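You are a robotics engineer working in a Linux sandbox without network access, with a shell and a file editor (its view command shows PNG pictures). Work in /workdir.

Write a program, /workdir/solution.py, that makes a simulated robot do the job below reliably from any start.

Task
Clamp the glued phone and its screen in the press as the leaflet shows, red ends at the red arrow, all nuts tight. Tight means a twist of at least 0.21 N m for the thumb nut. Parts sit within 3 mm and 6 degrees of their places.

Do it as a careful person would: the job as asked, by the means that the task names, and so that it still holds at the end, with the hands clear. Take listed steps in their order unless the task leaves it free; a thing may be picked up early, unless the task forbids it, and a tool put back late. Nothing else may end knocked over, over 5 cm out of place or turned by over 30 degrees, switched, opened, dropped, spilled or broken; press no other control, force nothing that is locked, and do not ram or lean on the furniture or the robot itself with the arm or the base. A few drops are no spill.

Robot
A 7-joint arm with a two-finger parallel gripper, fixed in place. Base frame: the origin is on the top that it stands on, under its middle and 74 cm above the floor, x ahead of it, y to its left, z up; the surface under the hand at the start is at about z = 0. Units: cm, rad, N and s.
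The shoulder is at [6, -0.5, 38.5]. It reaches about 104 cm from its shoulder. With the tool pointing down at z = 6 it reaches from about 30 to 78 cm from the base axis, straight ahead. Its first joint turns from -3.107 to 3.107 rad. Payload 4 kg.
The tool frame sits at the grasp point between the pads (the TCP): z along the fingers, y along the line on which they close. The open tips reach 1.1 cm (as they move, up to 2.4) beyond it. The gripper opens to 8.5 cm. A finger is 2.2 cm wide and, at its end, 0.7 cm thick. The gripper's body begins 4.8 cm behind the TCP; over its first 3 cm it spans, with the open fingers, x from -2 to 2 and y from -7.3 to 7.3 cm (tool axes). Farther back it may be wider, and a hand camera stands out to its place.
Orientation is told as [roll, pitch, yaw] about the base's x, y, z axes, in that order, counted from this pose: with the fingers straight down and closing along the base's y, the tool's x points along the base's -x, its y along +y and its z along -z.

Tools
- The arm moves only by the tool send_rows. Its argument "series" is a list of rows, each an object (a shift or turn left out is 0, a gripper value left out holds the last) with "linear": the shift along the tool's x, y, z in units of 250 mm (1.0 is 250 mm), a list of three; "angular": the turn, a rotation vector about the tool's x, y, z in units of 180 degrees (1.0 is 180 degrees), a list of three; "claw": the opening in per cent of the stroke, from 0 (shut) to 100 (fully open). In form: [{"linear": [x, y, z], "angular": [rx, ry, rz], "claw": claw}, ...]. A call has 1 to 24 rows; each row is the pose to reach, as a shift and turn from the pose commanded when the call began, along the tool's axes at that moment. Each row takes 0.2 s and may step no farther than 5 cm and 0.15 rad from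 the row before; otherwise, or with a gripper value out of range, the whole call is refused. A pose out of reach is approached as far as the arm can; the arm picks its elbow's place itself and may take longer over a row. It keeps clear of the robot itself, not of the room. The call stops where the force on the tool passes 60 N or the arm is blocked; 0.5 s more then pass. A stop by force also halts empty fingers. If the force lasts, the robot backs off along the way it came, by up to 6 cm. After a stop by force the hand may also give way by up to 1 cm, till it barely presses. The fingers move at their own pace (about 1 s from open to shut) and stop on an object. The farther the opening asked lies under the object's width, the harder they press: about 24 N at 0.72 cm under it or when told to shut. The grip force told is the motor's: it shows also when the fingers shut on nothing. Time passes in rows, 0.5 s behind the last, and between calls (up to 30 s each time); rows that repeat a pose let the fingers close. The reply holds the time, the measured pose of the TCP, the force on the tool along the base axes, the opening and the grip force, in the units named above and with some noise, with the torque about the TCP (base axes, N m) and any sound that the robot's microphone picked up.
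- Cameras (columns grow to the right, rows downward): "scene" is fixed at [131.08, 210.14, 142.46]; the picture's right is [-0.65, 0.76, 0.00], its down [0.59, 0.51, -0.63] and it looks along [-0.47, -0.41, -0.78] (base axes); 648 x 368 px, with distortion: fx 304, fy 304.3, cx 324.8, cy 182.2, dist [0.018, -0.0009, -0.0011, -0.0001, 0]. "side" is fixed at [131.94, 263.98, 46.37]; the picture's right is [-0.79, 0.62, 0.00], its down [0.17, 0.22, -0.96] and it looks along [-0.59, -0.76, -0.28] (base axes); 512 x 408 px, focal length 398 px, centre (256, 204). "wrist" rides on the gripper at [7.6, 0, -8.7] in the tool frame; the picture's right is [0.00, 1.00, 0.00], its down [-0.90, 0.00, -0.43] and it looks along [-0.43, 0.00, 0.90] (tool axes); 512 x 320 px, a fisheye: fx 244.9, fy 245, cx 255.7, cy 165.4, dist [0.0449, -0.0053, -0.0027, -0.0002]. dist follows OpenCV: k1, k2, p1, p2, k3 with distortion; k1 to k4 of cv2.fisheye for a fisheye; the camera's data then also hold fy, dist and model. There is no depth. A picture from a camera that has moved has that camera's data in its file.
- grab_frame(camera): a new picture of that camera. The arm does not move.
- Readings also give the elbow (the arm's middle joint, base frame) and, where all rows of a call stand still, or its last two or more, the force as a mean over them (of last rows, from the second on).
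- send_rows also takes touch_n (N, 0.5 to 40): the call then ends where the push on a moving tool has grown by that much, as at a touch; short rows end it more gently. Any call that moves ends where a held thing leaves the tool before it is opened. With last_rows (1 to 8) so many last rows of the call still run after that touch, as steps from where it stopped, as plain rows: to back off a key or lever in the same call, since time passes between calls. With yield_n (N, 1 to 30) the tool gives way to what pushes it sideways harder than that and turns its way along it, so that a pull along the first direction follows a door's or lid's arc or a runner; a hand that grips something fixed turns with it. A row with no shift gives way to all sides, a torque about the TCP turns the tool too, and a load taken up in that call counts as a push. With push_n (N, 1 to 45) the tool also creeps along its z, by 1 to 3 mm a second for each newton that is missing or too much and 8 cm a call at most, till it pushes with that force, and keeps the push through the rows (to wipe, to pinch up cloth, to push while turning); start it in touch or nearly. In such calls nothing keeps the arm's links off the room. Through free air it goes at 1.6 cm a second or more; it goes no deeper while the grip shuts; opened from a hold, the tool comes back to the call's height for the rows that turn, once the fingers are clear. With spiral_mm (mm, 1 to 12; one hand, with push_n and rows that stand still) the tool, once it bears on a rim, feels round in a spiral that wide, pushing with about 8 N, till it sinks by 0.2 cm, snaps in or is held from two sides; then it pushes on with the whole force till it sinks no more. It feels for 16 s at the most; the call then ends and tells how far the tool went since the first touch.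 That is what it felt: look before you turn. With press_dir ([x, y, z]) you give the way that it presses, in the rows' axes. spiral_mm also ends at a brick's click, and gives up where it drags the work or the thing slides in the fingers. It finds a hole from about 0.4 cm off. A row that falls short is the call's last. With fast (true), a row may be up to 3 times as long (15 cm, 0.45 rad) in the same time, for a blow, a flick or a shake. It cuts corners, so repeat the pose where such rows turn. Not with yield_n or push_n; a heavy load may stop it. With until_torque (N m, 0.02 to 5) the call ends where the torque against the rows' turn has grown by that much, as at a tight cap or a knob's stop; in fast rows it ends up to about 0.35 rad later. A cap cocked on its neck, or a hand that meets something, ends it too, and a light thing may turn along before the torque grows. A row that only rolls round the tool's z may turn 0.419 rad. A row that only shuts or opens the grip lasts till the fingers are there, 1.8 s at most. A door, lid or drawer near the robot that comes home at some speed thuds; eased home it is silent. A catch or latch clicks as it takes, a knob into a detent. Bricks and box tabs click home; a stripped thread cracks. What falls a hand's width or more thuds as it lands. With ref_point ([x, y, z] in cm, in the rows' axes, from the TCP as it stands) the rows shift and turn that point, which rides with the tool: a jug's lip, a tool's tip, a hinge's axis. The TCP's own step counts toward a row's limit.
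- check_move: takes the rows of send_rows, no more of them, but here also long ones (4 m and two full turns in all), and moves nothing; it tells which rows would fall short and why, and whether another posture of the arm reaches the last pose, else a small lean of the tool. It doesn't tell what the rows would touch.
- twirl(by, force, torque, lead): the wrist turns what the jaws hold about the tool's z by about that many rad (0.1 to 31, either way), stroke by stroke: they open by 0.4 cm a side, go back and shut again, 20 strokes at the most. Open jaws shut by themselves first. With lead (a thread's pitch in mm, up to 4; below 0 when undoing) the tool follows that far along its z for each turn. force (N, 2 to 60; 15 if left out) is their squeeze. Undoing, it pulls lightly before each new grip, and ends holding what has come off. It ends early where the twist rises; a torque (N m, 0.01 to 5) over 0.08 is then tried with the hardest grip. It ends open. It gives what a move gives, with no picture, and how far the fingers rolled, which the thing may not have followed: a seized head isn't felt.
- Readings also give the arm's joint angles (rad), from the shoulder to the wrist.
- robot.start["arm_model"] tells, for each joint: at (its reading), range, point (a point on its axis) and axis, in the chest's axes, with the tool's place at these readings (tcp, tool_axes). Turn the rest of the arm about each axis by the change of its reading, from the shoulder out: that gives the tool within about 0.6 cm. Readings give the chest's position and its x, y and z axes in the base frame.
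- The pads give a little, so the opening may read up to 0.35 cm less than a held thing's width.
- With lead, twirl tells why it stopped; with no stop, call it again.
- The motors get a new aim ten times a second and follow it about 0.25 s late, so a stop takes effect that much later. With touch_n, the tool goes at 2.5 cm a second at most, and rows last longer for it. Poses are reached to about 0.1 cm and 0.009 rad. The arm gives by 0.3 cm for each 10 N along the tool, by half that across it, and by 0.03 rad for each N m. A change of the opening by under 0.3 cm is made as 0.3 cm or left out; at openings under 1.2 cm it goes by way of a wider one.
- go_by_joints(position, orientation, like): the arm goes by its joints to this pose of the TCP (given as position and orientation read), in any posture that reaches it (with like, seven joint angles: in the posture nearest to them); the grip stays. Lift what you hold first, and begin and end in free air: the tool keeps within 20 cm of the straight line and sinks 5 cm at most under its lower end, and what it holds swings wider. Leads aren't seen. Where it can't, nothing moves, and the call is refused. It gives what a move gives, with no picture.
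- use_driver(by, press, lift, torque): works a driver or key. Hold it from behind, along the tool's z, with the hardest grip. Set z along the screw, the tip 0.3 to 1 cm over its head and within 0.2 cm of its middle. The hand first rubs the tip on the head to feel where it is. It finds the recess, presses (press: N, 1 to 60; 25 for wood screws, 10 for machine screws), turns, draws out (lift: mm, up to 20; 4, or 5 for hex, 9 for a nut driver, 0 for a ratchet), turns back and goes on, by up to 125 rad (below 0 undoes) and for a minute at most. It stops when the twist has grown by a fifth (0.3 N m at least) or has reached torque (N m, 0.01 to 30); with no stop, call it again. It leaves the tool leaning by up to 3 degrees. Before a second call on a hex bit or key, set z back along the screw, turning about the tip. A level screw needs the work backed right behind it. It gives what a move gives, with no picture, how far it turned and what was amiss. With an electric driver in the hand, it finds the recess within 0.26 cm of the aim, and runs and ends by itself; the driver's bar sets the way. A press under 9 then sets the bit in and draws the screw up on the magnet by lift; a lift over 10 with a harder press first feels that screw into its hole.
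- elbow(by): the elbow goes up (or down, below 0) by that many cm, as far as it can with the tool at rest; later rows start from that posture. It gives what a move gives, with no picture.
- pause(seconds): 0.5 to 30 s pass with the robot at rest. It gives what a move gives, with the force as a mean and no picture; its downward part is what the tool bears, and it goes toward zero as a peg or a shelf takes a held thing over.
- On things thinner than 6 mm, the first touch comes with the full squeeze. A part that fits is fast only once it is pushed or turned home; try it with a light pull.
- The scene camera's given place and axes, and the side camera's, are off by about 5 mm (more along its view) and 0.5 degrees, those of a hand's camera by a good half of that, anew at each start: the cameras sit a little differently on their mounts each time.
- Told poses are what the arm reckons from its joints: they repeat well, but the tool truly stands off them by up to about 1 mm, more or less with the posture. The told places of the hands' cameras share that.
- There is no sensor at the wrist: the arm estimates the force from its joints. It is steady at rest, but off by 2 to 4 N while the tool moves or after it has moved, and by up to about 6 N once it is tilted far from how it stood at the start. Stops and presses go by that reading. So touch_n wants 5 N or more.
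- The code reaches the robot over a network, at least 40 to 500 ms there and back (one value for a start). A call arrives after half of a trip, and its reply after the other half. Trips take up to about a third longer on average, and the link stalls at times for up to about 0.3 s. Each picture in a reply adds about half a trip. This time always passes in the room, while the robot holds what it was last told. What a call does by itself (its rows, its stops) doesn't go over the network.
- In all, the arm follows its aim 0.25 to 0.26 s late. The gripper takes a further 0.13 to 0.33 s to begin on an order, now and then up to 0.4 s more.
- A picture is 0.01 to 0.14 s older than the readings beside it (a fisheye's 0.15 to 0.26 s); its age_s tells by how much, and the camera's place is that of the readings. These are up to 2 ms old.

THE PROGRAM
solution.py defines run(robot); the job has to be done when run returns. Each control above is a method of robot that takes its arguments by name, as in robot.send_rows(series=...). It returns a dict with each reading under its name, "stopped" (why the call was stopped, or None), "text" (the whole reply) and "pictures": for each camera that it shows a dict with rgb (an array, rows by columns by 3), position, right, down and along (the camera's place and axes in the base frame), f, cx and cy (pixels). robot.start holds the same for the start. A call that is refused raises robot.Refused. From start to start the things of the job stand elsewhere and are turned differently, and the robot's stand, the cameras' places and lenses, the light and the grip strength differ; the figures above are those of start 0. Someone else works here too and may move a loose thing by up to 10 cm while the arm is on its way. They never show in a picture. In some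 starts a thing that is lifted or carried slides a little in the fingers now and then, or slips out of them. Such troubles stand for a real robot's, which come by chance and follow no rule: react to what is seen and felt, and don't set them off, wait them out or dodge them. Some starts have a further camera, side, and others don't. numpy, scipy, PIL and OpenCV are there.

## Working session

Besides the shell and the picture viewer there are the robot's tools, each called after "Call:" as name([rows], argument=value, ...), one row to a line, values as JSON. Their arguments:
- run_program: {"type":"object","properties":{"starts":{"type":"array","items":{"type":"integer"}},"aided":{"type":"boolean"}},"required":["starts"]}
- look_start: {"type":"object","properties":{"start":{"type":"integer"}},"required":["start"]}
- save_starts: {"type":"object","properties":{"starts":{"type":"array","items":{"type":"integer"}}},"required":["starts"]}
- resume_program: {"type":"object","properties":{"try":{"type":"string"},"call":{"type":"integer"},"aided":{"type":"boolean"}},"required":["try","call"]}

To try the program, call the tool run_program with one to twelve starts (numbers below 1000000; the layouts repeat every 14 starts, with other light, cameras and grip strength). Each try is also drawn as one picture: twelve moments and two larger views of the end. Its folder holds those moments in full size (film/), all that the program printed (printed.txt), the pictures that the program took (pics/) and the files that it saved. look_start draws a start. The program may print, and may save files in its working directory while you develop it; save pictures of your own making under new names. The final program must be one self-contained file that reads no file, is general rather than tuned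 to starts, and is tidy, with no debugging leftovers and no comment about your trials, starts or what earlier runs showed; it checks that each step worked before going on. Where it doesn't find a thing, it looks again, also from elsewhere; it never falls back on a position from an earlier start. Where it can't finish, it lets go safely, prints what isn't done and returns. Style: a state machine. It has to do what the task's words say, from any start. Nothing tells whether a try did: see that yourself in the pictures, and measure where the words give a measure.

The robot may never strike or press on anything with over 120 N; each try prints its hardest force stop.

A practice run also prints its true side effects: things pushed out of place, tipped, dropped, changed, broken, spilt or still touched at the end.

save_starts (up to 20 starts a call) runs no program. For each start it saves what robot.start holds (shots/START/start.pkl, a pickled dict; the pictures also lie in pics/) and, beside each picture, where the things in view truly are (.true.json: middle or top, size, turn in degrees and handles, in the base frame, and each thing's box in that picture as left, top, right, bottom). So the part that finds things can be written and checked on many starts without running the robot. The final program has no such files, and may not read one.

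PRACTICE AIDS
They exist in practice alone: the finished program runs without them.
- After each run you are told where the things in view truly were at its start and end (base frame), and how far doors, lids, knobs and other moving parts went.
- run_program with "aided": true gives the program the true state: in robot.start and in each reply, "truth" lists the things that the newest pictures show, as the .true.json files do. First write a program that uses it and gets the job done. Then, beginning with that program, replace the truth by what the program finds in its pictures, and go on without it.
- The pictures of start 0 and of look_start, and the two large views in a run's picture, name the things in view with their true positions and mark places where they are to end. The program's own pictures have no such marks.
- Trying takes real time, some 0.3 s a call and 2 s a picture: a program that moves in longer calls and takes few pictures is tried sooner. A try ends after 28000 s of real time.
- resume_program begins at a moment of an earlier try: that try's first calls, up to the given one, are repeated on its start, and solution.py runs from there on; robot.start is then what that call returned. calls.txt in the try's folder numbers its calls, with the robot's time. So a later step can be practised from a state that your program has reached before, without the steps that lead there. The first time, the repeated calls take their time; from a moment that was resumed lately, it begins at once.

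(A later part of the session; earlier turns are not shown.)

Call:
run_program(starts=[18,33,20,35,22,24,25,41], aided=true)

```text
start 18: the program crashed; ended at 3480 s after 1073 calls; force stops 0; side effects: gp nut0 is still touched; picture: runs/019_start18/film.png
truly, at the start (base frame, cm): press base middle [31.2, 18.4, 4.1], turned -127.0 degrees; silicone pad middle [-3.9, 47.0, 0.5], turned 62.0 degrees; glued phone middle [10.7, 23.5, 1.6], turned 0.0 degrees; new screen middle [-4.7, 23.6, 1.3], turned 0.0 degrees; silicone pad middle [10.8, 39.7, 1.2], turned -54.0 degrees; clear press plate middle [69.6, 43.3, 1.9], turned -28.0 degrees; stop peg middle [77.3, 24.3, 1.9], turned -154.0 degrees; stop peg middle [43.1, 41.3, 1.9], turned -154.0 degrees; stop peg middle [69.6, 8.6, 1.9], turned -42.0 degrees; stop peg middle [36.1, 46.4, 1.9], turned 106.0 degrees; stop peg middle [63.8, 15.1, 1.9], turned 36.0 degrees; stop peg middle [49.7, 16.3, 1.9], turned 23.0 degrees; spring bush middle [54.1, 0.8, 0.7], turned -39.0 degrees; spring bush middle [51.4, 32.0, 0.7], turned 133.0 degrees; spring bush middle [67.5, 24.6, 0.7], turned 36.0 degrees; spring bush middle [62.7, 26.6, 0.7], turned -37.0 degrees
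truly, at the end (base frame, cm): press base middle [30.9, 18.3, 4.1], turned -128.0 degrees; silicone pad middle [30.9, 18.3, 1.9], turned 51.0 degrees; glued phone middle [30.9, 18.3, 2.8], turned -128.0 degrees; new screen middle [30.9, 18.3, 3.2], turned -129.0 degrees; silicone pad middle [30.9, 18.3, 3.9], turned -128.0 degrees; clear press plate middle [30.8, 18.2, 6.3], turned -128.0 degrees; stop peg middle [25.4, 17.5, 2.3], turned 91.0 degrees; stop peg middle [30.4, 23.7, 2.3], turned 154.0 degrees; stop peg middle [36.3, 19.1, 2.3], turned -110.0 degrees; stop peg middle [26.6, 12.8, 2.3], turned 129.0 degrees; stop peg middle [31.4, 12.9, 2.3], turned 177.0 degrees; stop peg middle [35.2, 23.8, 2.3], turned -74.0 degrees; spring bush middle [32.9, 28.1, 6.1], turned -93.0 degrees; spring bush middle [28.8, 8.4, 6.1], turned -75.0 degrees; spring bush middle [21.7, 14.0, 6.1], turned 8.0 degrees; spring bush middle [40.0, 22.5, 6.1], turned -105.0 degrees
Setback: stopped in row 5: the held thing left the tool; the
Setback: the nut does not show on its post.
Setback: the nut does not show on its post.
Setback: the finished press does not show.
Done: the press is assembled and all four nuts are tight.
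lf.give_up()
            ~~~~~^^
  File "solution.py", line 2028, in finish2
    if abs(step(0.015, k % 2) - free) > 0.6: break
           ~~~~^^^^^^^^^^^^^^
  File "solution.py", line 2022, in step
    tr = R.grab_frame(camera='wrist')['truth']; t = min((t for t in tr if t['name'] == 'thumb nut'), key=lambda t: norm(np.array(t['centre'][:2]) - at)); b = [t for t in tr if t['name'] == 'press base']
                                                    ~~~^^^^^^^^^^^^^^^^^^^^^^^^^^^^^^^^^^^^^^^^^^^^^^^^^^^^^^^^^^^^^^^^^^^^^^^^^^^^^^^^^^^^^^^^^^^^^^^^^
ValueError: min() iterable argument is empty

Traceback (most recent call last):
  File "solution.py", line 2009, in run
    pickle.dump(dict(start={k: v for k, v in r.start.items() if k != 'truth'}, states=_states), open('states.pkl', 'wb'))
    ~~~~~~~~~~~^^^^^^^^^^^^^^^^^^^^^^^^^^^^^^^^^^^^^^^^^^^^^^^^^^^^^^^^^^^^^^^^^^^^^^^^^^^^^^^^^^^^^^^^^^^^^^^^^^^^^^^^^^
_pickle.PicklingError: Can't pickle <class '<run_path>.Turning'>: import of module '<run_path>' failed

start 33: the program crashed; ended at 2656 s after 1016 calls; force stops 0; side effects: none; picture: runs/019_start33/film.png
truly, at the start (base frame, cm): press base middle [38.2, 5.4, 4.1], turned -32.0 degrees; silicone pad middle [58.9, 22.8, 1.7], turned 42.0 degrees; glued phone middle [41.1, 29.0, 1.0], turned -28.0 degrees; new screen middle [58.8, 36.3, 1.3], turned -130.0 degrees; silicone pad middle [70.6, 11.6, 0.5], turned 163.0 degrees; clear press plate middle [25.8, -31.9, 1.9], turned -143.0 degrees; stop peg middle [33.7, -13.8, 1.9], turned 69.0 degrees; stop peg middle [13.9, -6.8, 1.9], turned 38.0 degrees; stop peg middle [16.0, -26.9, 1.9], turned -174.0 degrees; stop peg middle [20.3, 8.0, 1.9], turned 67.0 degrees; stop peg middle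 [12.2, -32.1, 1.9], turned -46.0 degrees; stop peg middle [49.5, -16.7, 1.9], turned -15.0 degrees; spring bush middle [38.3, -11.3, 0.7], turned -110.0 degrees; spring bush middle [39.2, -25.0, 0.7], turned -38.0 degrees; spring bush middle [7.9, -14.4, 0.7], turned 30.0 degrees; thumb nut middle [52.7, -3.6, 0.8], turned 115.0 degrees
truly, at the end (base frame, cm): press base middle [38.2, 5.4, 4.1], turned -31.0 degrees; silicone pad middle [38.2, 5.5, 1.9], turned -31.0 degrees; glued phone middle [38.1, 5.4, 2.8], turned -31.0 degrees; new screen middle [38.1, 5.3, 3.2], turned -34.0 degrees; silicone pad middle [38.3, 5.3, 3.9], turned -32.0 degrees; clear press plate middle [38.3, 5.4, 6.3], turned -31.0 degrees; stop peg middle [32.8, 4.3, 2.3], turned 6.0 degrees; stop peg middle [39.6, 0.0, 2.4], turned 70.0 degrees; stop peg middle [44.2, 1.8, 2.3], turned -155.0 degrees; spring bush middle [48.3, 4.6, 6.1], turned 99.0 degrees; spring bush middle [32.9, 13.9, 6.1], turned 144.0 degrees; spring bush middle [28.2, 6.3, 6.1], turned 128.0 degrees; spring bush middle [43.6, -3.1, 6.1], turned 56.0 degrees; thumb nut middle [28.1, 6.2, 7.5], turned -164.0 degrees; thumb nut middle [32.8, 13.9, 7.5], turned 169.0 degrees; thumb nut middle [43.6, -3.1, 7.5], turned -127.0 degrees
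Setback: the finished press does not show.
Setback: the finished press does not show.
Done: the press is assembled and all four nuts are tight.
Traceback (most recent call last):
  File "solution.py", line 2009, in run
    pickle.dump(dict(start={k: v for k, v in r.start.items() if k != 'truth'}, states=_states), open('states.pkl', 'wb'))
    ~~~~~~~~~~~^^^^^^^^^^^^^^^^^^^^^^^^^^^^^^^^^^^^^^^^^^^^^^^^^^^^^^^^^^^^^^^^^^^^^^^^^^^^^^^^^^^^^^^^^^^^^^^^^^^^^^^^^^
_pickle.PicklingError: Can't pickle <class '<run_path>.Turning'>: import of module '<run_path>' failed

start 20: the program crashed; ended at 2978 s after 828 calls; force stops 0; side effects: gp nut2 is still touched; picture: runs/019_start20/film.png
truly, at the start (base frame, cm): press base middle [37.5, -2.0, 4.1], turned -148.0 degrees; silicone pad middle [22.9, 32.1, 1.4], turned 8.0 degrees; glued phone middle [22.4, 11.3, 1.6], turned -51.0 degrees; new screen middle [12.7, 23.2, 1.3], turned -51.0 degrees; silicone pad middle [36.7, 23.7, 0.8], turned -164.0 degrees; clear press plate middle [70.7, -12.5, 1.9], turned -50.0 degrees; stop peg middle [51.5, -7.4, 1.9], turned 123.0 degrees; stop peg middle [29.3, -20.9, 1.9], turned -1.0 degrees; stop peg middle [43.5, -15.7, 1.9], turned -10.0 degrees; stop peg middle [45.0, -32.3, 1.9], turned -9.0 degrees; stop peg middle [42.6, -22.7, 1.9], turned 56.0 degrees; stop peg middle [34.3, -19.6, 1.9], turned -5.0 degrees; spring bush middle [63.3, -27.3, 0.7], turned -73.0 degrees; spring bush middle [67.9, -36.6, 0.7], turned 65.0 degrees; spring bush middle [59.8, -15.5, 0.7], turned 42.0 degrees; spring bush middle [66.4, -31.9, 0.7], turned -170.0 degrees
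truly, at the end (base frame, cm): press base middle [37.3, -2.2, 5.3], turned -148.0 degrees; silicone pad middle [37.2, -2.2, 5.1], turned 32.0 degrees; glued phone middle [37.1, -2.2, 4.0], turned -148.0 degrees; new screen middle [37.2, -2.2, 4.4], turned -148.0 degrees; silicone pad middle [37.0, -2.1, 3.1], turned -148.0 degrees; clear press plate middle [37.5, -2.3, 7.4], turned 33.0 degrees; stop peg middle [43.0, 1.6, 3.0], turned 21.0 degrees; stop peg middle [31.7, -1.1, 4.2], turned -75.0 degrees; stop peg middle [35.7, -7.4, 3.4], turned 74.0 degrees; stop peg middle [38.5, 3.2, 3.6], turned -136.0 degrees; spring bush middle [32.3, -10.9, 7.4], turned 86.0 degrees; spring bush middle [27.6, -3.4, 8.4], turned 37.0 degrees; spring bush middle [42.7, 6.3, 7.0], turned -5.0 degrees; spring bush middle [47.5, -1.2, 6.1], turned 70.0 degrees; thumb nut middle [32.5, -11.0, 8.9], turned -171.0 degrees; thumb nut middle [47.7, -1.3, 7.6], turned 25.0 degrees
Setback: stopped in row 12: the held thing left the tool; th
Setback: the bush is not where it was.
Not done: tightening the nuts
Traceback (most recent call last):
  File "solution.py", line 2009, in run
    pickle.dump(dict(start={k: v for k, v in r.start.items() if k != 'truth'}, states=_states), open('states.pkl', 'wb'))
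    ~~~~~~~~~~~^^^^^^^^^^^^^^^^^^^^^^^^^^^^^^^^^^^^^^^^^^^^^^^^^^^^^^^^^^^^^^^^^^^^^^^^^^^^^^^^^^^^^^^^^^^^^^^^^^^^^^^^^^
_pickle.PicklingError: Can't pickle <class '<run_path>.Turning'>: import of module '<run_path>' failed

start 35: the program crashed; ended at 2510 s after 981 calls; force stops 0; side effects: gp nut3 is still touched; picture: runs/019_start35/film.png
truly, at the start (base frame, cm): press base middle [35.9, 13.9, 4.1], turned -100.0 degrees; silicone pad middle [-1.2, 40.9, 1.3], turned 99.0 degrees; glued phone middle [13.7, 32.1, 1.6], turned -79.0 degrees; new screen middle [-11.8, 35.8, 1.0], turned -21.0 degrees; silicone pad middle [45.7, 45.8, 0.5], turned -162.0 degrees; clear press plate middle [68.2, 35.4, 1.9], turned -2.0 degrees; stop peg middle [28.5, 32.2, 1.9], turned 153.0 degrees; stop peg middle [37.4, 31.4, 1.9], turned -73.0 degrees; stop peg middle [62.9, 55.1, 1.9], turned 154.0 degrees; stop peg middle [41.8, 38.3, 1.9], turned 174.0 degrees; stop peg middle [24.4, 35.3, 1.9], turned -40.0 degrees; stop peg middle [47.1, 15.7, 1.9], turned -122.0 degrees; spring bush middle [71.6, 22.5, 0.7], turned 63.0 degrees; spring bush middle [54.7, 13.6, 0.7], turned -7.0 degrees; spring bush middle [77.8, 3.0, 0.7], turned -170.0 degrees; spring bush middle [47.2, 26.4, 0.7], turned 113.0 degrees
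truly, at the end (base frame, cm): press base middle [35.8, 13.9, 4.1], turned -100.0 degrees; silicone pad middle [35.9, 14.0, 1.9], turned -101.0 degrees; glued phone middle [35.8, 14.0, 2.8], turned -101.0 degrees; new screen middle [35.8, 14.0, 3.2], turned -101.0 degrees; silicone pad middle [35.8, 14.1, 3.9], turned -102.0 degrees; clear press plate middle [35.8, 14.0, 6.3], turned 80.0 degrees; stop peg middle [40.2, 17.1, 2.3], turned 96.0 degrees; stop peg middle [37.1, 20.8, 2.3], turned -159.0 degrees; stop peg middle [31.4, 10.7, 2.3], turned -19.0 degrees; stop peg middle [32.9, 18.5, 2.3], turned -16.0 degrees; stop peg middle [38.8, 9.3, 2.3], turned -95.0 degrees; stop peg middle [34.5, 7.1, 2.3], turned 107.0 degrees; spring bush middle [42.0, 22.0, 6.1], turned -93.0 degrees; spring bush middle [38.6, 4.3, 6.1], turned -106.0 degrees; spring bush middle [29.9, 5.9, 6.1], turned -180.0 degrees; spring bush middle [33.1, 23.6, 6.1], turned 27.0 degrees
Setback: the screen is not where it was.
Done: the press is assembled and all four nuts are tight.
lf.give_up()
            ~~~~~^^
  File "solution.py", line 2028, in finish2
    if abs(step(0.015, k % 2) - free) > 0.6: break
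           ~~~~^^^^^^^^^^^^^^
  File "solution.py", line 2022, in step
    tr = R.grab_frame(camera='wrist')['truth']; t = min((t for t in tr if t['name'] == 'thumb nut'), key=lambda t: norm(np.array(t['centre'][:2]) - at)); b = [t for t in tr if t['name'] == 'press base']
                                                    ~~~^^^^^^^^^^^^^^^^^^^^^^^^^^^^^^^^^^^^^^^^^^^^^^^^^^^^^^^^^^^^^^^^^^^^^^^^^^^^^^^^^^^^^^^^^^^^^^^^^
ValueError: min() iterable argument is empty

Traceback (most recent call last):
  File "solution.py", line 2009, in run
    pickle.dump(dict(start={k: v for k, v in r.start.items() if k != 'truth'}, states=_states), open('states.pkl', 'wb'))
    ~~~~~~~~~~~^^^^^^^^^^^^^^^^^^^^^^^^^^^^^^^^^^^^^^^^^^^^^^^^^^^^^^^^^^^^^^^^^^^^^^^^^^^^^^^^^^^^^^^^^^^^^^^^^^^^^^^^^^
_pickle.PicklingError: Can't pickle <class '<run_path>.Turning'>: import of module '<run_path>' failed

start 22: the program ran to its end; ended at 1204 s after 583 calls; force stops 0; side effects: none; picture: runs/019_start22/film.png
truly, at the start (base frame, cm): press base middle [30.7, 28.5, 4.1], turned 2.0 degrees; silicone pad middle [23.6, 1.5, 0.5], turned 113.0 degrees; glued phone middle [6.1, 25.0, 1.6], turned -7.0 degrees; new screen middle [-12.1, 33.2, 1.3], turned -6.0 degrees; silicone pad middle [-0.8, 42.6, 1.1], turned 83.0 degrees; clear press plate middle [71.8, 45.8, 1.9], turned -165.0 degrees; stop peg middle [76.3, 8.4, 1.9], turned 158.0 degrees; stop peg middle [74.1, 18.6, 1.9], turned 146.0 degrees; stop peg middle [51.2, 41.6, 1.9], turned 67.0 degrees; stop peg middle [21.5, 13.5, 1.9], turned -73.0 degrees; stop peg middle [35.2, 17.4, 1.9], turned 166.0 degrees; spring bush middle [54.4, 0.4, 0.7], turned -51.0 degrees; spring bush middle [63.8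, 13.5, 0.7], turned -122.0 degrees; spring bush middle [55.1, 43.7, 0.7], turned -58.0 degrees; spring bush middle [68.8, 17.2, 0.7], turned -147.0 degrees; thumb nut middle [19.7, 42.5, 0.8], turned 86.0 degrees
truly, at the end (base frame, cm): press base middle [30.7, 28.5, 4.1], turned 2.0 degrees; silicone pad middle [23.6, 1.5, 0.5], turned 113.0 degrees; glued phone middle [5.3, 35.0, 1.4], turned 2.0 degrees; new screen middle [-13.1, 36.2, 1.1], turned 2.0 degrees; silicone pad middle [30.7, 28.4, 1.9], turned 2.0 degrees; clear press plate middle [71.8, 45.8, 1.9], turned -165.0 degrees; stop peg middle [34.7, 32.4, 2.3], turned -79.0 degrees; stop peg middle [26.9, 24.6, 2.3], turned 59.0 degrees; stop peg middle [23.8, 28.2, 2.3], turned 144.0 degrees; stop peg middle [26.6, 32.0, 2.3], turned 19.0 degrees; thumb nut middle [19.7, 42.5, 0.8], turned 86.0 degrees; thumb nut middle [27.8, 40.7, 0.8], turned -179.0 degrees; thumb nut middle [46.1, 35.6, 0.8], turned 21.0 degrees; thumb nut middle [31.0, 46.1, 0.8], turned 136.0 degrees; stacking board middle [-1.8, 35.7, 0.6], turned 2.0 degrees; press leaflet middle [27.2, 60.7, 13.3], turned -3.0 degrees
Setback: the fingers missed the phone.
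Setback: stopped in row 2: the held thing left the tool; the
Setback: the fingers missed the phone.
Setback: the fingers missed the phone.
Setback: stopped in row 2: the held thing left the tool; the
Setback: the fingers missed the phone.
Setback: stopped in row 2: the held thing left the tool; the
Setback: stopped in row 2: the held thing left the tool; the
Not done: phone, screen, pad, plate, bush, bush, bush, bush, nut, nut, nut, nut, tightening the nuts

start 24: the program crashed; ended at 2606 s after 951 calls; force stops 0; side effects: none; picture: runs/019_start24/film.png
truly, at the start (base frame, cm): press base middle [31.6, 25.9, 4.1], turned 3.0 degrees; silicone pad middle [-15.8, 46.8, 1.2], turned 151.0 degrees; glued phone middle [15.9, 11.9, 0.4], turned 5.0 degrees; new screen middle [-9.1, 31.9, 1.3], turned -9.0 degrees; silicone pad middle [3.9, 45.7, 1.2], turned -97.0 degrees; clear press plate middle [60.5, 39.1, 1.9], turned 7.0 degrees; stop peg middle [67.4, 17.2, 1.9], turned 173.0 degrees; stop peg middle [51.9, 5.7, 1.9], turned -117.0 degrees; stop peg middle [32.6, 38.2, 1.9], turned -78.0 degrees; stop peg middle [59.8, 17.1, 1.9], turned -147.0 degrees; stop peg middle [25.9, 7.3, 1.9], turned -165.0 degrees; stop peg middle [44.0, 6.5, 1.9], turned 19.0 degrees; spring bush middle [42.2, 10.7, 0.7], turned 75.0 degrees; spring bush middle [71.2, 15.7, 0.7], turned 86.0 degrees; spring bush middle [72.0, 27.1, 0.7], turned -140.0 degrees; spring bush middle [77.5, 32.9, 0.7], turned 30.0 degrees
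truly, at the end (base frame, cm): press base middle [31.5, 25.9, 4.1], turned 3.0 degrees; silicone pad middle [31.6, 25.8, 3.9], turned -177.0 degrees; glued phone middle [31.5, 25.9, 2.8], turned 3.0 degrees; new screen middle [31.6, 25.8, 3.2], turned 3.0 degrees; silicone pad middle [31.6, 25.9, 1.9], turned 4.0 degrees; clear press plate middle [31.5, 25.8, 6.3], turned -177.0 degrees; stop peg middle [27.3, 29.4, 2.3], turned 86.0 degrees; stop peg middle [38.5, 26.3, 2.3], turned -143.0 degrees; stop peg middle [24.6, 25.5, 2.3], turned -74.0 degrees; stop peg middle [27.7, 21.9, 2.3], turned 7.0 degrees; stop peg middle [35.8, 22.3, 2.3], turned 139.0 degrees; stop peg middle [35.3, 29.8, 2.3], turned 15.0 degrees; spring bush middle [22.8, 20.8, 6.0], turned 51.0 degrees; spring bush middle [40.2, 30.8, 6.0], turned 93.0 degrees; spring bush middle [22.3, 29.8, 6.0], turned -154.0 degrees; spring bush middle [40.7, 21.8, 6.1], turned -42.0 degrees
Setback: stopped in row 3: the held thing left the tool; the
Setback: stopped in row 4: the held thing left the tool; the
Setback: stopped in row 5: the held thing left the tool; the
Setback: the held thing left the tool; the commanded pose is
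Done: the press is assembled and all four nuts are tight.
ive_up()
            ~~~~~^^
  File "solution.py", line 2025, in finish2
    free = [step(0.03, k == 2) for k in range(3)][-1]
            ~~~~^^^^^^^^^^^^^^
  File "solution.py", line 2022, in step
    tr = R.grab_frame(camera='wrist')['truth']; t = min((t for t in tr if t['name'] == 'thumb nut'), key=lambda t: norm(np.array(t['centre'][:2]) - at)); b = [t for t in tr if t['name'] == 'press base']
                                                    ~~~^^^^^^^^^^^^^^^^^^^^^^^^^^^^^^^^^^^^^^^^^^^^^^^^^^^^^^^^^^^^^^^^^^^^^^^^^^^^^^^^^^^^^^^^^^^^^^^^^
ValueError: min() iterable argument is empty

Traceback (most recent call last):
  File "solution.py", line 2009, in run
    pickle.dump(dict(start={k: v for k, v in r.start.items() if k != 'truth'}, states=_states), open('states.pkl', 'wb'))
    ~~~~~~~~~~~^^^^^^^^^^^^^^^^^^^^^^^^^^^^^^^^^^^^^^^^^^^^^^^^^^^^^^^^^^^^^^^^^^^^^^^^^^^^^^^^^^^^^^^^^^^^^^^^^^^^^^^^^^
_pickle.PicklingError: Can't pickle <class '<run_path>.Turning'>: import of module '<run_path>' failed

start 25: the program crashed; ended at 2155 s after 920 calls; force stops 0; side effects: none; picture: runs/019_start25/film.png
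truly, at the start (base frame, cm): press base middle [49.4, 15.6, 4.1], turned -139.0 degrees; silicone pad middle [95.3, 27.7, 1.2], turned 142.0 degrees; glued phone middle [56.0, 38.4, 0.4], turned 23.0 degrees; new screen middle [85.3, 40.1, 1.3], turned -146.0 degrees; silicone pad middle [70.3, 25.2, 1.7], turned 125.0 degrees; clear press plate middle [37.7, -23.6, 1.9], turned 51.0 degrees; stop peg middle [65.2, 4.7, 1.9], turned -15.0 degrees; stop peg middle [27.3, -18.6, 1.9], turned 68.0 degrees; stop peg middle [67.5, 1.9, 1.9], turned 18.0 degrees; stop peg middle [37.9, 18.5, 1.9], turned 98.0 degrees; stop peg middle [43.9, -9.7, 1.9], turned 40.0 degrees; stop peg middle [24.7, -21.2, 1.9], turned -102.0 degrees; spring bush middle [29.2, 18.1, 0.7], turned -43.0 degrees; spring bush middle [55.4, -10.8, 0.7], turned -51.0 degrees; spring bush middle [24.8, -3.4, 0.7], turned 83.0 degrees; spring bush middle [17.5, -4.6, 0.7], turned -179.0 degrees
truly, at the end (base frame, cm): press base middle [49.4, 15.6, 4.1], turned -138.0 degrees; silicone pad middle [49.4, 15.6, 3.9], turned 41.0 degrees; glued phone middle [49.6, 15.6, 2.8], turned -139.0 degrees; new screen middle [49.4, 15.5, 3.3], turned -138.0 degrees; silicone pad middle [49.4, 15.6, 1.9], turned -138.0 degrees; clear press plate middle [49.5, 15.7, 6.3], turned -138.0 degrees; stop peg middle [49.9, 21.1, 2.3], turned -109.0 degrees; stop peg middle [54.9, 15.5, 2.3], turned -115.0 degrees; stop peg middle [48.9, 10.1, 2.3], turned 72.0 degrees; stop peg middle [44.2, 11.0, 2.3], turned -11.0 degrees; stop peg middle [54.7, 20.3, 2.3], turned -143.0 degrees; stop peg middle [44.0, 15.8, 2.3], turned -165.0 degrees; spring bush middle [45.7, 6.3, 6.1], turned -17.0 degrees; spring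 bush middle [53.2, 25.0, 6.1], turned 110.0 degrees; spring bush middle [59.1, 18.3, 6.1], turned -176.0 degrees; spring bush middle [39.8, 13.1, 6.1], turned -77.0 degrees
Setback: the fingers met something.
Setback: the arm fell short.
Setback: the fingers met something.
Setback: the fingers met something.
Setback: the arm fell short.
Setback: the arm fell short.
Setback: the fingers met something.
Setback: the fingers met something.
Not done: nut, nut, tightening the nuts
Traceback (most recent call last):
  File "solution.py", line 2009, in run
    pickle.dump(dict(start={k: v for k, v in r.start.items() if k != 'truth'}, states=_states), open('states.pkl', 'wb'))
    ~~~~~~~~~~~^^^^^^^^^^^^^^^^^^^^^^^^^^^^^^^^^^^^^^^^^^^^^^^^^^^^^^^^^^^^^^^^^^^^^^^^^^^^^^^^^^^^^^^^^^^^^^^^^^^^^^^^^^
_pickle.PicklingError: Can't pickle <class '<run_path>.Turning'>: import of module '<run_path>' failed

start 41: the program ran to its end; ended at 667 s after 355 calls; force stops 0; side effects: none; picture: runs/019_start41/film.png
truly, at the start (base frame, cm): press base middle [56.7, -27.2, 4.1], turned 53.0 degrees; silicone pad middle [20.4, -19.1, 1.7], turned -98.0 degrees; glued phone middle [35.4, -29.0, 1.6], turned 78.0 degrees; new screen middle [17.1, -29.9, 1.3], turned 5.0 degrees; silicone pad middle [32.5, -10.5, 0.8], turned 141.0 degrees; clear press plate middle [97.9, -3.0, 1.9], turned -46.0 degrees; stop peg middle [77.1, -10.9, 1.9], turned 100.0 degrees; stop peg middle [58.0, -5.4, 1.9], turned 164.0 degrees; stop peg middle [82.4, -12.6, 1.9], turned -7.0 degrees; stop peg middle [95.4, -28.5, 1.9], turned 126.0 degrees; spring bush middle [69.7, -10.9, 0.7], turned -163.0 degrees; spring bush middle [70.9, -30.0, 0.7], turned -156.0 degrees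; spring bush middle [84.8, -34.7, 0.7], turned -86.0 degrees; spring bush middle [80.6, -28.4, 0.7], turned 122.0 degrees; thumb nut middle [54.7, 1.2, 0.8], turned 14.0 degrees; thumb nut middle [63.4, -5.0, 0.8], turned 124.0 degrees
truly, at the end (base frame, cm): press base middle [56.7, -27.2, 4.1], turned 53.0 degrees; silicone pad middle [56.6, -27.2, 3.9], turned 53.0 degrees; glued phone middle [56.6, -27.2, 2.8], turned 53.0 degrees; new screen middle [56.8, -27.2, 3.3], turned 54.0 degrees; silicone pad middle [56.7, -27.2, 1.9], turned 53.0 degrees; clear press plate middle [94.4, -3.1, 1.9], turned -46.0 degrees; stop peg middle [62.1, -26.2, 2.3], turned 163.0 degrees; spring bush middle [84.8, -34.7, 0.7], turned -86.0 degrees; spring bush middle [80.6, -28.4, 0.7], turned 122.0 degrees; thumb nut middle [54.7, 1.2, 0.8], turned 14.0 degrees; thumb nut middle [63.4, -5.0, 0.8], turned 124.0 degrees; thumb nut middle [70.1, -6.1, 0.8], turned -67.0 degrees; pad carton middle [107.0, 18.5, 4.5], turned -6.0 degrees; stop stand middle [78.0, -21.0, 0.8], turned 0.0 degrees; press leaflet middle [57.0, 16.8, 13.3], turned 0.0 degrees
Setback: the arm fell short.
Setback: there is no place to set the plate down.
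Setback: there is no place to set the plate down.
Setback: there is no place to set the plate down.
Setback: there is no place to set the plate down.
Not done: plate, bush, bush, bush, bush, nut, nut, nut, nut, tightening the nuts
```

```bash
cd /workdir; grep -h TORQUE runs/019*/log.txt; grep -c REFUSED runs/019*/log.txt; grep -h SOUND runs/019*/log.txt | sort | uniq -c; for s in 18 33 20 35 22 24 25 41; do echo "== $s"; grep -E "^AFTER" runs/019_start$s/log.txt | cut -c1-110 | head -12; done
```

```text
TORQUE -0.06 -0.25 -0.27(-166.0,-31.0) grip -0.42(-166.0,-31.0) -0.40 -0.39(-166.0,-31.0) -0.19 -0.26(-166.0,-31.0) -0.33 -0.09(-166.0,-31.0) -0.41 0.16(-166.0,-31.0) 0.24 0.11(-165.0,-31.0) -0.27 0.18(-165.0,-31.0) 0.09 0.30(-164.0,-31.0) 0.41 open -0.20(-164.0,-31.0)
TORQUE -0.26 -0.33 -0.32(-127.0,-31.0) grip -0.23(-127.0,-31.0) -0.48 -0.49(-127.0,-31.0) -0.52 -0.53(-127.0,-31.0) -0.52 -0.55(-127.0,-31.0) -0.37 -0.35(-127.0,-31.0) -0.26 -0.30(-127.0,-31.0) -0.23 -0.30(-127.0,-31.0) -0.23 -0.11(-127.0,-31.0) -0.15 -0.30(-127.0,-31.0) open -0.26(-127.0,-31.0)
TORQUE 0.11 0.20 0.15(167.0,-100.0) grip 0.41(168.0,-100.0) 0.26 0.12(168.0,-100.0) -0.04 -0.05(168.0,-100.0) -0.06 -0.29(168.0,-100.0) -0.14 -0.08(167.0,-100.0) -0.49 open 0.14(167.0,-100.0)
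runs/019_start18/log.txt:0
runs/019_start20/log.txt:0
runs/019_start22/log.txt:0
runs/019_start24/log.txt:0
runs/019_start25/log.txt:0
runs/019_start33/log.txt:0
runs/019_start35/log.txt:0
runs/019_start41/log.txt:0
== 18
AFTER_SETBACK #336 screen left 11 (596s) stopped in row 5: the held thing left the tool; the commanded pose is
AFTER_SETBACK #669 nut left 2 (1323s) the nut does not show on its post
AFTER_SETBACK #804  left 0 (3046s) the nut does not show on its post
AFTER_SETBACK #1006  left 0 (4763s) the finished press does not show
== 33
AFTER_SETBACK #812  left 0 (3284s) the finished press does not show
AFTER_SETBACK #853  left 0 (3353s) the finished press does not show
== 20
AFTER_SETBACK #385 plate left 9 (714s) stopped in row 12: the held thing left the tool; the commanded pose is 
AFTER_SETBACK #442 bush left 8 (785s) the bush is not where it was
== 35
AFTER_SETBACK #294 screen left 11 (559s) the screen is not where it was
== 22
AFTER_SETBACK #298 phone left 12 (663s) the fingers missed the phone
AFTER_SETBACK #321 phone left 12 (696s) stopped in row 2: the held thing left the tool; the commanded pose is 
AFTER_SETBACK #343 phone left 12 (726s) the fingers missed the phone
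AFTER_SETBACK #366 phone left 12 (754s) the fingers missed the phone
AFTER_SETBACK #390 phone left 12 (782s) stopped in row 2: the held thing left the tool; the commanded pose is 
AFTER_SETBACK #412 phone left 12 (807s) the fingers missed the phone
AFTER_SETBACK #435 phone left 12 (834s) stopped in row 2: the held thing left the tool; the commanded pose is 
AFTER_SETBACK #458 phone left 12 (858s) stopped in row 2: the held thing left the tool; the commanded pose is 
AFTER_SETBACK #480 phone left 12 (885s) stopped in row 2: the held thing left the tool; the commanded pose is 
AFTER_SETBACK #502 phone left 12 (910s) the fingers missed the phone
AFTER_SETBACK #524 phone left 12 (938s) stopped in row 2: the held thing left the tool; the commanded pose is 
AFTER_SETBACK #547 phone left 12 (968s) the fingers missed the phone
== 24
AFTER_SETBACK #161 peg left 16 (393s) stopped in row 3: the held thing left the tool; the commanded pose is no
AFTER_SETBACK #330 screen left 11 (601s) stopped in row 4: the held thing left the tool; the commanded pose is
AFTER_SETBACK #386 pad left 10 (671s) stopped in row 5: the held thing left the tool; the commanded pose is no
AFTER_SETBACK #507 bush left 7 (824s) the held thing left the tool; the commanded pose is now the measured one
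== 25
AFTER_SETBACK #638 nut left 2 (1675s) the fingers met something
AFTER_SETBACK #662 nut left 2 (1716s) the arm fell short
AFTER_SETBACK #683 nut left 2 (1749s) the fingers met something
AFTER_SETBACK #703 nut left 2 (1782s) the fingers met something
AFTER_SETBACK #726 nut left 2 (1828s) the arm fell short
AFTER_SETBACK #748 nut left 2 (1862s) the arm fell short
AFTER_SETBACK #770 nut left 2 (1901s) the fingers met something
AFTER_SETBACK #791 nut left 2 (1938s) the fingers met something
AFTER_SETBACK #811 nut left 2 (1970s) the fingers met something
AFTER_SETBACK #833 nut left 2 (2008s) the arm fell short
AFTER_SETBACK #856 nut left 2 (2050s) the fingers met something
AFTER_SETBACK #876 nut left 2 (2084s) the fingers met something
== 41
AFTER_SETBACK #350 plate left 9 (612s) the arm fell short
AFTER_SETBACK #351 plate left 9 (612s) there is no place to set the plate down
AFTER_SETBACK #351 plate left 9 (612s) there is no place to set the plate down
AFTER_SETBACK #351 plate left 9 (612s) there is no place to set the plate down
AFTER_SETBACK #351 plate left 9 (612s) there is no place to set the plate down
```

```bash
cd /workdir && ./lg 019_start20 "SEAT.*nut left 4" | grep -vE "^  fit base" | cut -c1-190 | head -90
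```

```text
SEAT #596 nut left 4 (1011s)
  fit nut v137x1 s=1.00 d=[-0.01,0.01,-0.04] r=[0.1,-0.2,0] z=9.77 
  #599  {t10} t 1179 [42.59,6.64,11.73] F [0,-2,1] op 2.91 
  fit nut v138x1 s=0.94 d=[-0.03,-0.01,0] r=[-0.2,0,0] z=9.09 
  #602  {t10} t 1182 [42.63,6.61,11.29] F [0,-2,0] op 2.91 
  #603  {t6} t 1184 [42.68,6.73,10.04] F [1,-1,-3] op 2.75 stopped in row 10: TOUCH
  fit nut v139x1 s=0.98 d=[-0.01,0,0] r=[-0.2,0.1,0] z=7.36 
SCREW #605 nut left 3 (1027s)
  #606 twirl {'by': 12.566370614359172,'force': 20,'torque': 0.15,'lead': 1.25} t 1247 [42.55,6.61,9.78] F [1,-2,0] op 4.19  12.566 5 [0.14,0.2,-0.06] [-0.005,-0.019,0.826] [0.56,0.76,0.54,2
  fit nut v140x1 s=0.78 d=[-0.02,0.01,-0.22] r=[0,0,0] z=7.19 
  #609   t 1250 [42.58,6.62,9.87] F [1,-2,-1] op 4.19 
SCREW #609 nut left 3 (1131s)
  #610 twirl {'by': 12.566370614359172,'force': 20,'torque': 0.15,'lead': 1.25} t 1309 [42.61,6.67,9.54] F [0,-2,1] op 4.19  12.566 5 [0.17,0.03,0.02] [-0.011,-0.021,0.832] [0.55,0.76,0.52,2
  fit nut v141x1 s=0.81 d=[-0.01,0.01,-0.24] r=[0,0,0] z=6.96 
  #613   t 1312 [42.62,6.65,9.64] F [0,-2,-1] op 4.19 
SCREW #613 nut left 3 (1254s)
  #614 twirl {'by': 12.566370614359172,'force': 20,'torque': 0.15,'lead': 1.25} t 1374 [42.62,6.65,9.38] F [-1,-2,0] op 4.19  12.566 5 [0.09,-0.08,0.01] [0.005,-0.016,0.832] [0.54,0.77,0.53,
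  fit nut v142x1 s=0.85 d=[-0.01,0.01,-0.26] r=[0,0,0] z=6.68 
  #617   t 1378 [42.6,6.54,12.48] F [0,-3,0] op 4.19 
CHOOSE #617 nut left 3 (1357s)
  move cost 0.5 at [53.8,14.7,2.6] lean 0 q [0.3,0.8,0,1.7,0,0.7,-2.1] 
TAKE #617 nut left 3 (1362s)
  #618  {'claw': 58} t 1384 [42.58,6.54,12.43] F [0,-3,0] op 4.86 
  fit nut v143x1 s=0.96 d=[0.05,0,0] r=[0,0,0.7] z=-0.02 err [-0.09,-0.05,-0.07] yaw 0.0 tilt 0.0/0
  fit nut v143x1 s=0.96 d=[0,0,0] r=[0,0,0.6] z=-0.02 err [-0.09,-0.05,-0.07] yaw 0.0 tilt 0.0/0
  #623  {t10} t 1394 [53.8,14.74,6.97] F [1,-1,2] op 4.86 
  fit nut v144x1 s=0.95 d=[-0.01,0.01,-0.01] r=[0,0,-0.2] z=-0.02 err [-0.1,-0.03,-0.07] yaw 0.0 tilt 0.0/0
  fit nut v144x2 s=0.96 d=[0,0,0] r=[0,0,0.2] z=-0.03 err [-0.09,-0.04,-0.08] yaw 0.0 tilt 0.0/0
  #626  {t10} t 1398 [53.78,14.72,4.28] F [0,-2,1] op 4.86 
  #627  {t8} t 1400 [53.81,14.77,2.61] F [0,-2,1] op 4.86 
  #628  {'claw': 23} t 1402 [53.81,14.77,2.61] F [0,-2,1] op 2.91 
  #629   t 1404 [53.84,14.8,13.57] F [0,-3,-2] op 2.91 
CARRY #629 nut left 3 (1377s)
  fit nut v145x1 s=0.73 d=[-0.01,0,-0.01] r=[-1.2,0.1,0] z=10.89 err [0.03,0.01,-0.06] yaw 0.0 tilt 1.2/0
  move cost 0.7 at [32.4,-10.6,10] lean 1 q [-1.1,0.9,-1.1,2.3,1.3,0.8,-1.2] 
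SEAT #634 nut left 3 (1386s)
  fit nut v146x1 s=0.69 d=[-0.05,0,-0.03] r=[0,-0.5,0] z=9.77 
  #637  {t10} t 1417 [32.39,-10.61,11.81] F [0,-2,0] op 2.91 
  fit nut v147x1 s=0.68 d=[0,-0.01,-0.03] r=[0.1,0,0] z=9.10 
  #640  {t10} t 1420 [32.37,-10.63,11.28] F [1,-3,0] op 2.91 
  #641  {t6} t 1423 [32.35,-10.62,10.05] F [-1,-3,-3] op 2.82 stopped in row 10: TOUCH
  fit nut v148x1 s=0.77 d=[-0.03,0.01,0.04] r=[-0.1,0,0] z=7.39 
SCREW #643 nut left 2 (1402s)
  #644 twirl {'by': 12.566370614359172,'force': 20,'torque': 0.15,'lead': 1.25} t 1477 [32.42,-10.65,9.79] F [0,-1,-1] op 4.19  12.566 5 [0,0.04,0.06] [-0.007,0.024,-0.218] [-0.03,0.69,0.48,
  fit nut v149x1 s=0.81 d=[0.01,-0.01,-0.16] r=[0,0,0] z=7.27 err [0.03,-0.02,-0.08] yaw 0.0 tilt 0.0/0
  #647   t 1480 [32.37,-10.58,9.91] F [1,-1,-2] op 4.19 
SCREW #647 nut left 2 (1509s)
  #648 twirl {'by': 12.566370614359172,'force': 20,'torque': 0.15,'lead': 1.25} t 1542 [32.33,-10.6,9.57] F [1,-2,0] op 4.19  12.566 5 [0.1,0.33,0.03] [0.016,0.026,-0.223] [0.05,0.73,0.62,2.
  fit nut v150x1 s=0.90 d=[0.01,-0.01,-0.26] r=[0,0,0] z=7.02 err [0.03,0.01,-0.03] yaw 0.0 tilt 0.0/0
  #651   t 1545 [32.34,-10.58,9.66] F [1,-3,-1] op 4.19 
SCREW #651 nut left 2 (1640s)
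  #652 twirl {'by': 12.566370614359172,'force': 20,'torque': 0.15,'lead': 1.25} t 1607 [32.37,-10.63,9.31] F [1,-2,1] op 4.19  12.566 5 [0.21,0.29,-0.06] [-0.007,0.019,-0.23] [0.07,0.74,0.62
  fit nut v151x1 s=0.89 d=[0.01,-0.01,-0.24] r=[0,0,0] z=6.78 err [0.01,-0.03,-0.07] yaw 0.0 tilt 0.0/0
  #655   t 1610 [32.32,-10.66,12.45] F [0,-3,-1] op 4.19 
CHOOSE #655 nut left 2 (1771s)
  move cost 0.4 at [48.6,11,2.6] lean 0 q [-0.2,0.8,-0.7,1.9,0.8,0.7,-0.1] 
TAKE #655 nut left 2 (1778s)
  #656  {'claw': 58} t 1617 [32.34,-10.65,12.46] F [0,-2,0] op 4.86 
  fit nut v152x1 s=0.71 d=[0.11,0.09,0] r=[0,0,0.1] z=-0.01 err [-0.02,0.01,-0.06] yaw 0.0 tilt 0.0/0
  fit nut v152x1 s=0.71 d=[0,0,0] r=[0,0,0.1] z=-0.01 err [-0.02,0.01,-0.06] yaw 0.0 tilt 0.0/0
  #663  {t10} t 1633 [48.71,11.15,6.98] F [1,-1,0] op 4.86 
  fit nut v153x1 s=0.77 d=[-0.06,-0.05,0] r=[0,0,0.2] z=-0.01 err [-0.08,-0.04,-0.06] yaw 0.0 tilt 0.0/0
  fit nut v153x2 s=0.71 d=[0.01,0.01,0] r=[0,0,0.1] z=-0.01 err [-0.07,-0.03,-0.06] yaw 0.0 tilt 0.0/0
  #666  {t10} t 1636 [48.66,11.07,4.2] F [1,-2,0] op 4.86 
  #667  {t8} t 1638 [48.63,11.02,2.67] F [0,-2,2] op 4.86 
  #668  {'claw': 23} t 1640 [48.61,11.09,2.64] F [0,-2,1] op 2.91 
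  #669   t 1643 [48.56,11.04,13.77] F [1,-1,-2] op 2.91 
CARRY #669 nut left 2 (1798s)
  fit nut v154x1 s=0.85 d=[0.01,0.02,-0.03] r=[0.6,-0.7,0] z=11.04 err [-0.05,-0.06,-0.01] yaw 0.0 tilt 0.9/0
  move cost 0.4 at [47.5,-0.9,10.1] lean 1 q [0,0.7,0,1.9,0,0.5,0.1] 
SEAT #674 nut left 2 (1806s)
  fit nut v155x1 s=0.79 d=[0,-0.01,0] r=[0,0.4,0] z=9.80 err [-0.06,-0.04,-0.05] yaw 0.0 tilt 0.3/1
  #677  {t10} t 1654 [47.45,-0.91,11.81] F [1,-3,1] op 2.91 
  fit nut v156x1 s=0.80 d=[0,-0.01,-0.03] r=[0,0,0] z=9.13 err [-0.05,-0.03,-0.02] yaw 0.0 tilt 0.1/1
  #680  {t10} t 1657 [47.39,-0.81,11.27] F [1,-2,1] op 2.91 
  #681  {t6} t 1660 [47.48,-0.91,10.19] F [0,-2,2] op 2.88 stopped in row 9: TOUCH
  fit nut v157x1 s=0.91 d=[-0.05,0,-0.05] r=[0,-0.4,0] z=7.44 err [-0.08,-0.03,-0.11] yaw 0.0 tilt 0.3/0
SCREW #683 nut left 1 (1825s)
  #684 twirl {'by': 12.566370614359172,'force': 20,'torque': 0.15,'lead': 1.25} t 1712 [47.55,-0.92,9.95] F [2,-2,1] op 4.32  12.566 5 [-0.05,0.36,0.02] [0.012,0.005,0.051] [0.47,0.87,0.75,1
  fit nut v158x1 s=0.90 d=[0.01,-0.01,-0.21] r=[0,0,0] z=7.21 
  #687   t 1715 [47.45,-0.96,9.85] F [2,-2,0] op 4.32 
SCREW #687 nut left 1 (1933s)
  #688 twirl {'by': 12.566370614359172,'force': 20,'torque': 0.15,'lead': 1.25} t 1775 [47.54,-0.95,9.53] F [1,-2,1] op 4.19  12.566 5 [-0.03,0.23,-0.02] [0.019,0.012,0.044] [0.46,0.88,0.74,
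  fit nut v159x1 s=0.91 d=[0.01,-0.01,-0.25] r=[0,0,0] z=6.96 
  #691   t 1778 [47.5,-0.87,9.55] F [2,-2,1] op 4.19 
SCREW #691 nut left 1 (2059s)
  #692 twirl {'by': 12.566370614359172,'force': 20,'torque': 0.15,'lead': 1.25} t 1839 [47.53,-0.9,9.28] F [1,-1,0] op 4.19  12.566 5 [0.06,0.13,0.03] [-0.002,0.02,0.054] [0.48,0.89,0.75,1.9
  fit nut v160x1 s=0.86 d=[0.01,-0.01,-0.26] r=[0,0,0] z=6.70 
  #695   t 1842 [47.47,-0.97,12.44] F [1,-2,-1] op 4.19 
CHOOSE #695 nut left 1 (2189s)
```

```bash
cd /workdir && ./lg 019_start20 "CHOOSE #695" | grep -E "twirl|^[A-Z]|fit nut|move|fit base" | sed -e "s/'by': //; s/'force': 20,//; s/,'lead': -*1.25//; s/12.566370614359172/4pi/; s/the twist at the wrist rose to the torque asked for/FIRM/" | sed -n '12,75p' | cut -c1-200
```

```text
  fit nut v164x1 s=0.78 d=[-0.04,0.01,-0.05] r=[-0.1,0,0] z=9.76 err [0.03,-0.03,-0.09] yaw 0.0 tilt 0.1/1
  fit base v164x1 s=1.00 d=[0.05,0.01,-0.01] r=[0,0,0] z=-0.09 err [0,0.04,-0.09] yaw -0.2 tilt 0.0/0
  fit nut v165x1 s=0.80 d=[0.01,-0.01,0.01] r=[0,-0.2,0] z=9.12 err [0.07,-0.04,-0.13] yaw 0.0 tilt 0.2/1
  fit base v165x1 s=0.98 d=[-0.01,-0.02,-0.01] r=[0,0,0] z=-0.09 err [-0.02,0.02,-0.09] yaw -0.2 tilt 0.0/0
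  fit nut v166x1 s=0.74 d=[0.01,0,-0.04] r=[0.1,0.6,0] z=7.38 err [0.01,-0.05,-0.17] yaw 0.0 tilt 0.7/0
SCREW #722  left 0 (2235s)
  #723 twirl {4pi,'torque': 0.15} t 1956 [27.58,-3.09,9.86] F [2,-2,0] op 4.51  12.566 5 [0.1,0.4,-0.05] [-0.014,-0.1,2.92] [-0.27,0.65,-0.13,2.51,0.6,0.1
  fit base v167x1 s=0.69 d=[-0.05,0,0.01] r=[0,0,-0.1] z=-0.08 err [-0.07,0.01,-0.08] yaw -0.3 tilt 0.0/0
  fit nut v167x1 s=0.86 d=[-0.01,0,-0.2] r=[0,0,0] z=7.22 
SCREW #726  left 0 (2355s)
  #727 twirl {4pi,'torque': 0.15} t 2002 [27.6,-3.11,9.81] F [0,-2,2] op 3.01 the arm has no room for the strokes 4.084 7 [0.19,0.09,0.13] [-0.072,0.04,-1
  fit base v168x1 s=0.82 d=[0.06,0.05,0.01] r=[0,0,0] z=-0.08 err [-0.01,0.06,-0.08] yaw -0.3 tilt 0.0/0
  fit nut v168x1 s=0.82 d=[-0.02,-0.01,-0.05] r=[0,0,0] z=7.18 err [-4.83,7.57,0.33] yaw 0.0 tilt 0.0/0
SCREW #730  left 0 (2435s)
  #731 twirl {4pi,'torque': 0.15} t 2038 [27.61,-3.17,9.82] F [-1,-1,1] op 3.04 the arm has no room for the strokes 0.052 5 [-0.09,-0.09,0.14] [-0.075,0.0
  fit base v169x1 s=0.88 d=[-0.01,-0.02,-0.01] r=[0,0,0] z=-0.08 err [-0.02,0.04,-0.08] yaw -0.2 tilt 0.0/0
  fit nut v169x1 s=0.76 d=[0,-0.01,-0.04] r=[0,0,0] z=7.13 err [-4.83,7.55,0.28] yaw 0.0 tilt 0.0/0
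SCREW #734  left 0 (2497s)
  #735 twirl {4pi,'torque': 0.15} t 2093 [27.61,-3.13,9.8] F [0,-2,2] op 2.85 the arm has no room for the strokes 0.367 6 [0.01,0.13,-0.14] [-0.072,0.037,
  fit base v170x1 s=0.89 d=[-0.01,0,0.02] r=[0,0,0.1] z=-0.06 err [-0.03,0.04,-0.06] yaw -0.2 tilt 0.0/0
  fit nut v170x1 s=0.84 d=[-0.01,-0.01,-0.02] r=[0,0,0] z=7.13 err [-4.84,7.54,0.28] yaw 0.0 tilt 0.0/0
SCREW #738  left 0 (2583s)
  #739 twirl {4pi,'torque': 0.15} t 2143 [27.61,-3.14,9.8] F [-1,-2,1] op 2.82 the arm has no room for the strokes 0.035 5 [-0.11,0.08,-0.14] [-0.068,0.03
  fit base v171x1 s=0.88 d=[0.03,-0.01,0.01] r=[0,0,0] z=-0.06 err [0,0.03,-0.06] yaw -0.2 tilt 0.0/0
  fit nut v171x1 s=0.81 d=[0,-0.01,-0.02] r=[0,0,0] z=7.12 err [-4.81,7.53,0.27] yaw 0.0 tilt 0.0/0
UNSCREW #742  left 0 (2652s)
  #743 twirl {-6.283185307179586,'torque': 0.4} t 2176 [27.62,-3.07,9.91] F [1,0,-1] op 4.22  -6.283 3 [-0.21,0.12,0.09] [0.077,-0.039,1.81] [-0.17,0.64,-0.02,2.52,0.13
  fit base v172x1 s=0.77 d=[-0.1,-0.01,0] r=[0,0,-0.1] z=-0.06 err [-0.1,0.03,-0.06] yaw -0.3 tilt 0.0/0
  fit nut v172x1 s=0.75 d=[0,0.01,0.13] r=[0,0,0] z=7.25 
SCREW #747  left 0 (2722s)
  #748 twirl {4pi,'torque': 0.15} t 2245 [27.61,-3.07,9.71] F [2,-1,0] op 4.19  9.128 7 [0.02,0.31,0.17] [-0.077,0.03,-1.45] [0.11,0.67,0.36,2.54,-1.35,0.
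  fit base v173x1 s=0.63 d=[0.09,0.01,0.01] r=[0,0,0.1] z=-0.05 err [-0.01,0.03,-0.05] yaw -0.2 tilt 0.0/0
  fit nut v173x1 s=0.75 d=[-0.01,-0.01,-0.19] r=[0,0,0] z=7.07 err [-4.82,7.53,0.22] yaw 0.0 tilt 0.0/0
SCREW #751  left 0 (2849s)
  #752 twirl {4pi,'torque': 0.15} t 2306 [27.63,-3.14,9.65] F [-1,-2,2] op 2.82 the arm has no room for the strokes 2.88 7 [0.15,0.04,0.13] [-0.073,0.033,
  fit base v174x1 s=0.89 d=[0.01,0.01,0] r=[0,0,0] z=-0.05 err [0,0.04,-0.05] yaw -0.2 tilt 0.0/0
  fit nut v174x1 s=0.80 d=[0,-0.01,-0.03] r=[0,0,0] z=7.04 err [-4.81,7.54,0.19] yaw 0.0 tilt 0.0/0
SCREW #755  left 0 (2931s)
  #756 twirl {4pi,'torque': 0.15} t 2341 [27.64,-3.22,9.78] F [0,-2,1] op 2.85 the arm has no room for the strokes 0.052 5 [0.2,0.24,0.19] [-0.079,0.028,-
  fit base v175x1 s=0.88 d=[-0.01,-0.01,-0.01] r=[0,0,0] z=-0.06 err [-0.02,0.04,-0.06] yaw -0.2 tilt 0.0/0
  fit nut v175x1 s=0.79 d=[0,-0.01,-0.02] r=[0,0,0] z=7.02 
SCREW #759  left 0 (2989s)
  #760 twirl {4pi,'torque': 0.15} t 2381 [27.64,-3.21,9.78] F [0,-2,0] op 2.85 the arm has no room for the strokes 0.035 5 [0.15,0.14,0.17] [-0.078,0.023,
  fit base v176x1 s=0.87 d=[-0.01,-0.01,0] r=[0,0,0] z=-0.06 err [-0.03,0.03,-0.06] yaw -0.2 tilt 0.0/0
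  fit nut v176x1 s=0.79 d=[0,-0.01,-0.01] r=[0,0,0] z=7.01 
SCREW #763  left 0 (3046s)
  #764 twirl {4pi,'torque': 0.15} t 2417 [27.64,-3.22,9.78] F [-2,-2,0] op 2.85 the arm has no room for the strokes 0.035 5 [0.12,0.01,0.19] [-0.079,0.028
  fit base v177x1 s=0.86 d=[0.02,0,0.01] r=[0,0,0] z=-0.05 err [-0.01,0.03,-0.05] yaw -0.2 tilt 0.0/0
  fit nut v177x1 s=0.77 d=[0,0,0] r=[0,0,0] z=7.02 
UNSCREW #767  left 0 (3106s)
  #768 twirl {-6.283185307179586,'torque': 0.4} t 2448 [27.65,-3.09,9.84] F [0,-2,-2] op 4.22  -6.283 3 [0.29,0.14,0.02] [0.099,-0.025,1.658] [-0.09,0.65,0.07,2.51,-0.4
  fit base v178x1 s=0.81 d=[-0.08,0.01,0.01] r=[0,0,-0.1] z=-0.04 err [-0.09,0.04,-0.04] yaw -0.3 tilt 0.0/0
  fit nut v178x1 s=0.75 d=[0,0.01,0.1] r=[0,0,0] z=7.13 
SCREW #772  left 0 (3177s)
  #773 twirl {4pi,'torque': 0.15} t 2492 [27.61,-3.09,9.72] F [1,-1,0] op 3.04 the arm has no room for the strokes 2.862 7 [-0.04,0.17,0.14] [-0.079,0.033
  fit base v179x1 s=0.90 d=[0.07,0.01,-0.01] r=[0,0,0.1] z=-0.04 err [-0.02,0.05,-0.04] yaw -0.2 tilt 0.0/0
  fit nut v179x1 s=0.83 d=[0,-0.01,-0.02] r=[0,0,0] z=7.10 
SCREW #776  left 0 (3262s)
  #777 twirl {4pi,'torque': 0.15} t 2528 [27.62,-3.13,9.74] F [0,-2,1] op 3.04 the arm has no room for the strokes 0.07 5 [0.02,0.21,0.07] [-0.084,0.033,-
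  fit base v180x1 s=0.86 d=[0.01,-0.02,0] r=[0,0,0] z=-0.05 err [-0.01,0.03,-0.05] yaw -0.2 tilt 0.0/0
  fit nut v180x1 s=0.79 d=[0,-0.01,-0.01] r=[0,0,0] z=7.09 
SCREW #780  left 0 (3330s)
  #781 twirl {4pi,'torque': 0.15} t 2567 [27.63,-3.11,9.75] F [0,-2,1] op 3.01 the arm has no room for the strokes 0.035 5 [0.05,0.24,0.12] [-0.085,0.024,
  fit base v181x1 s=0.85 d=[0,0,0] r=[0,0,0] z=-0.04 err [-0.01,0.03,-0.04] yaw -0.2 tilt 0.0/0
```

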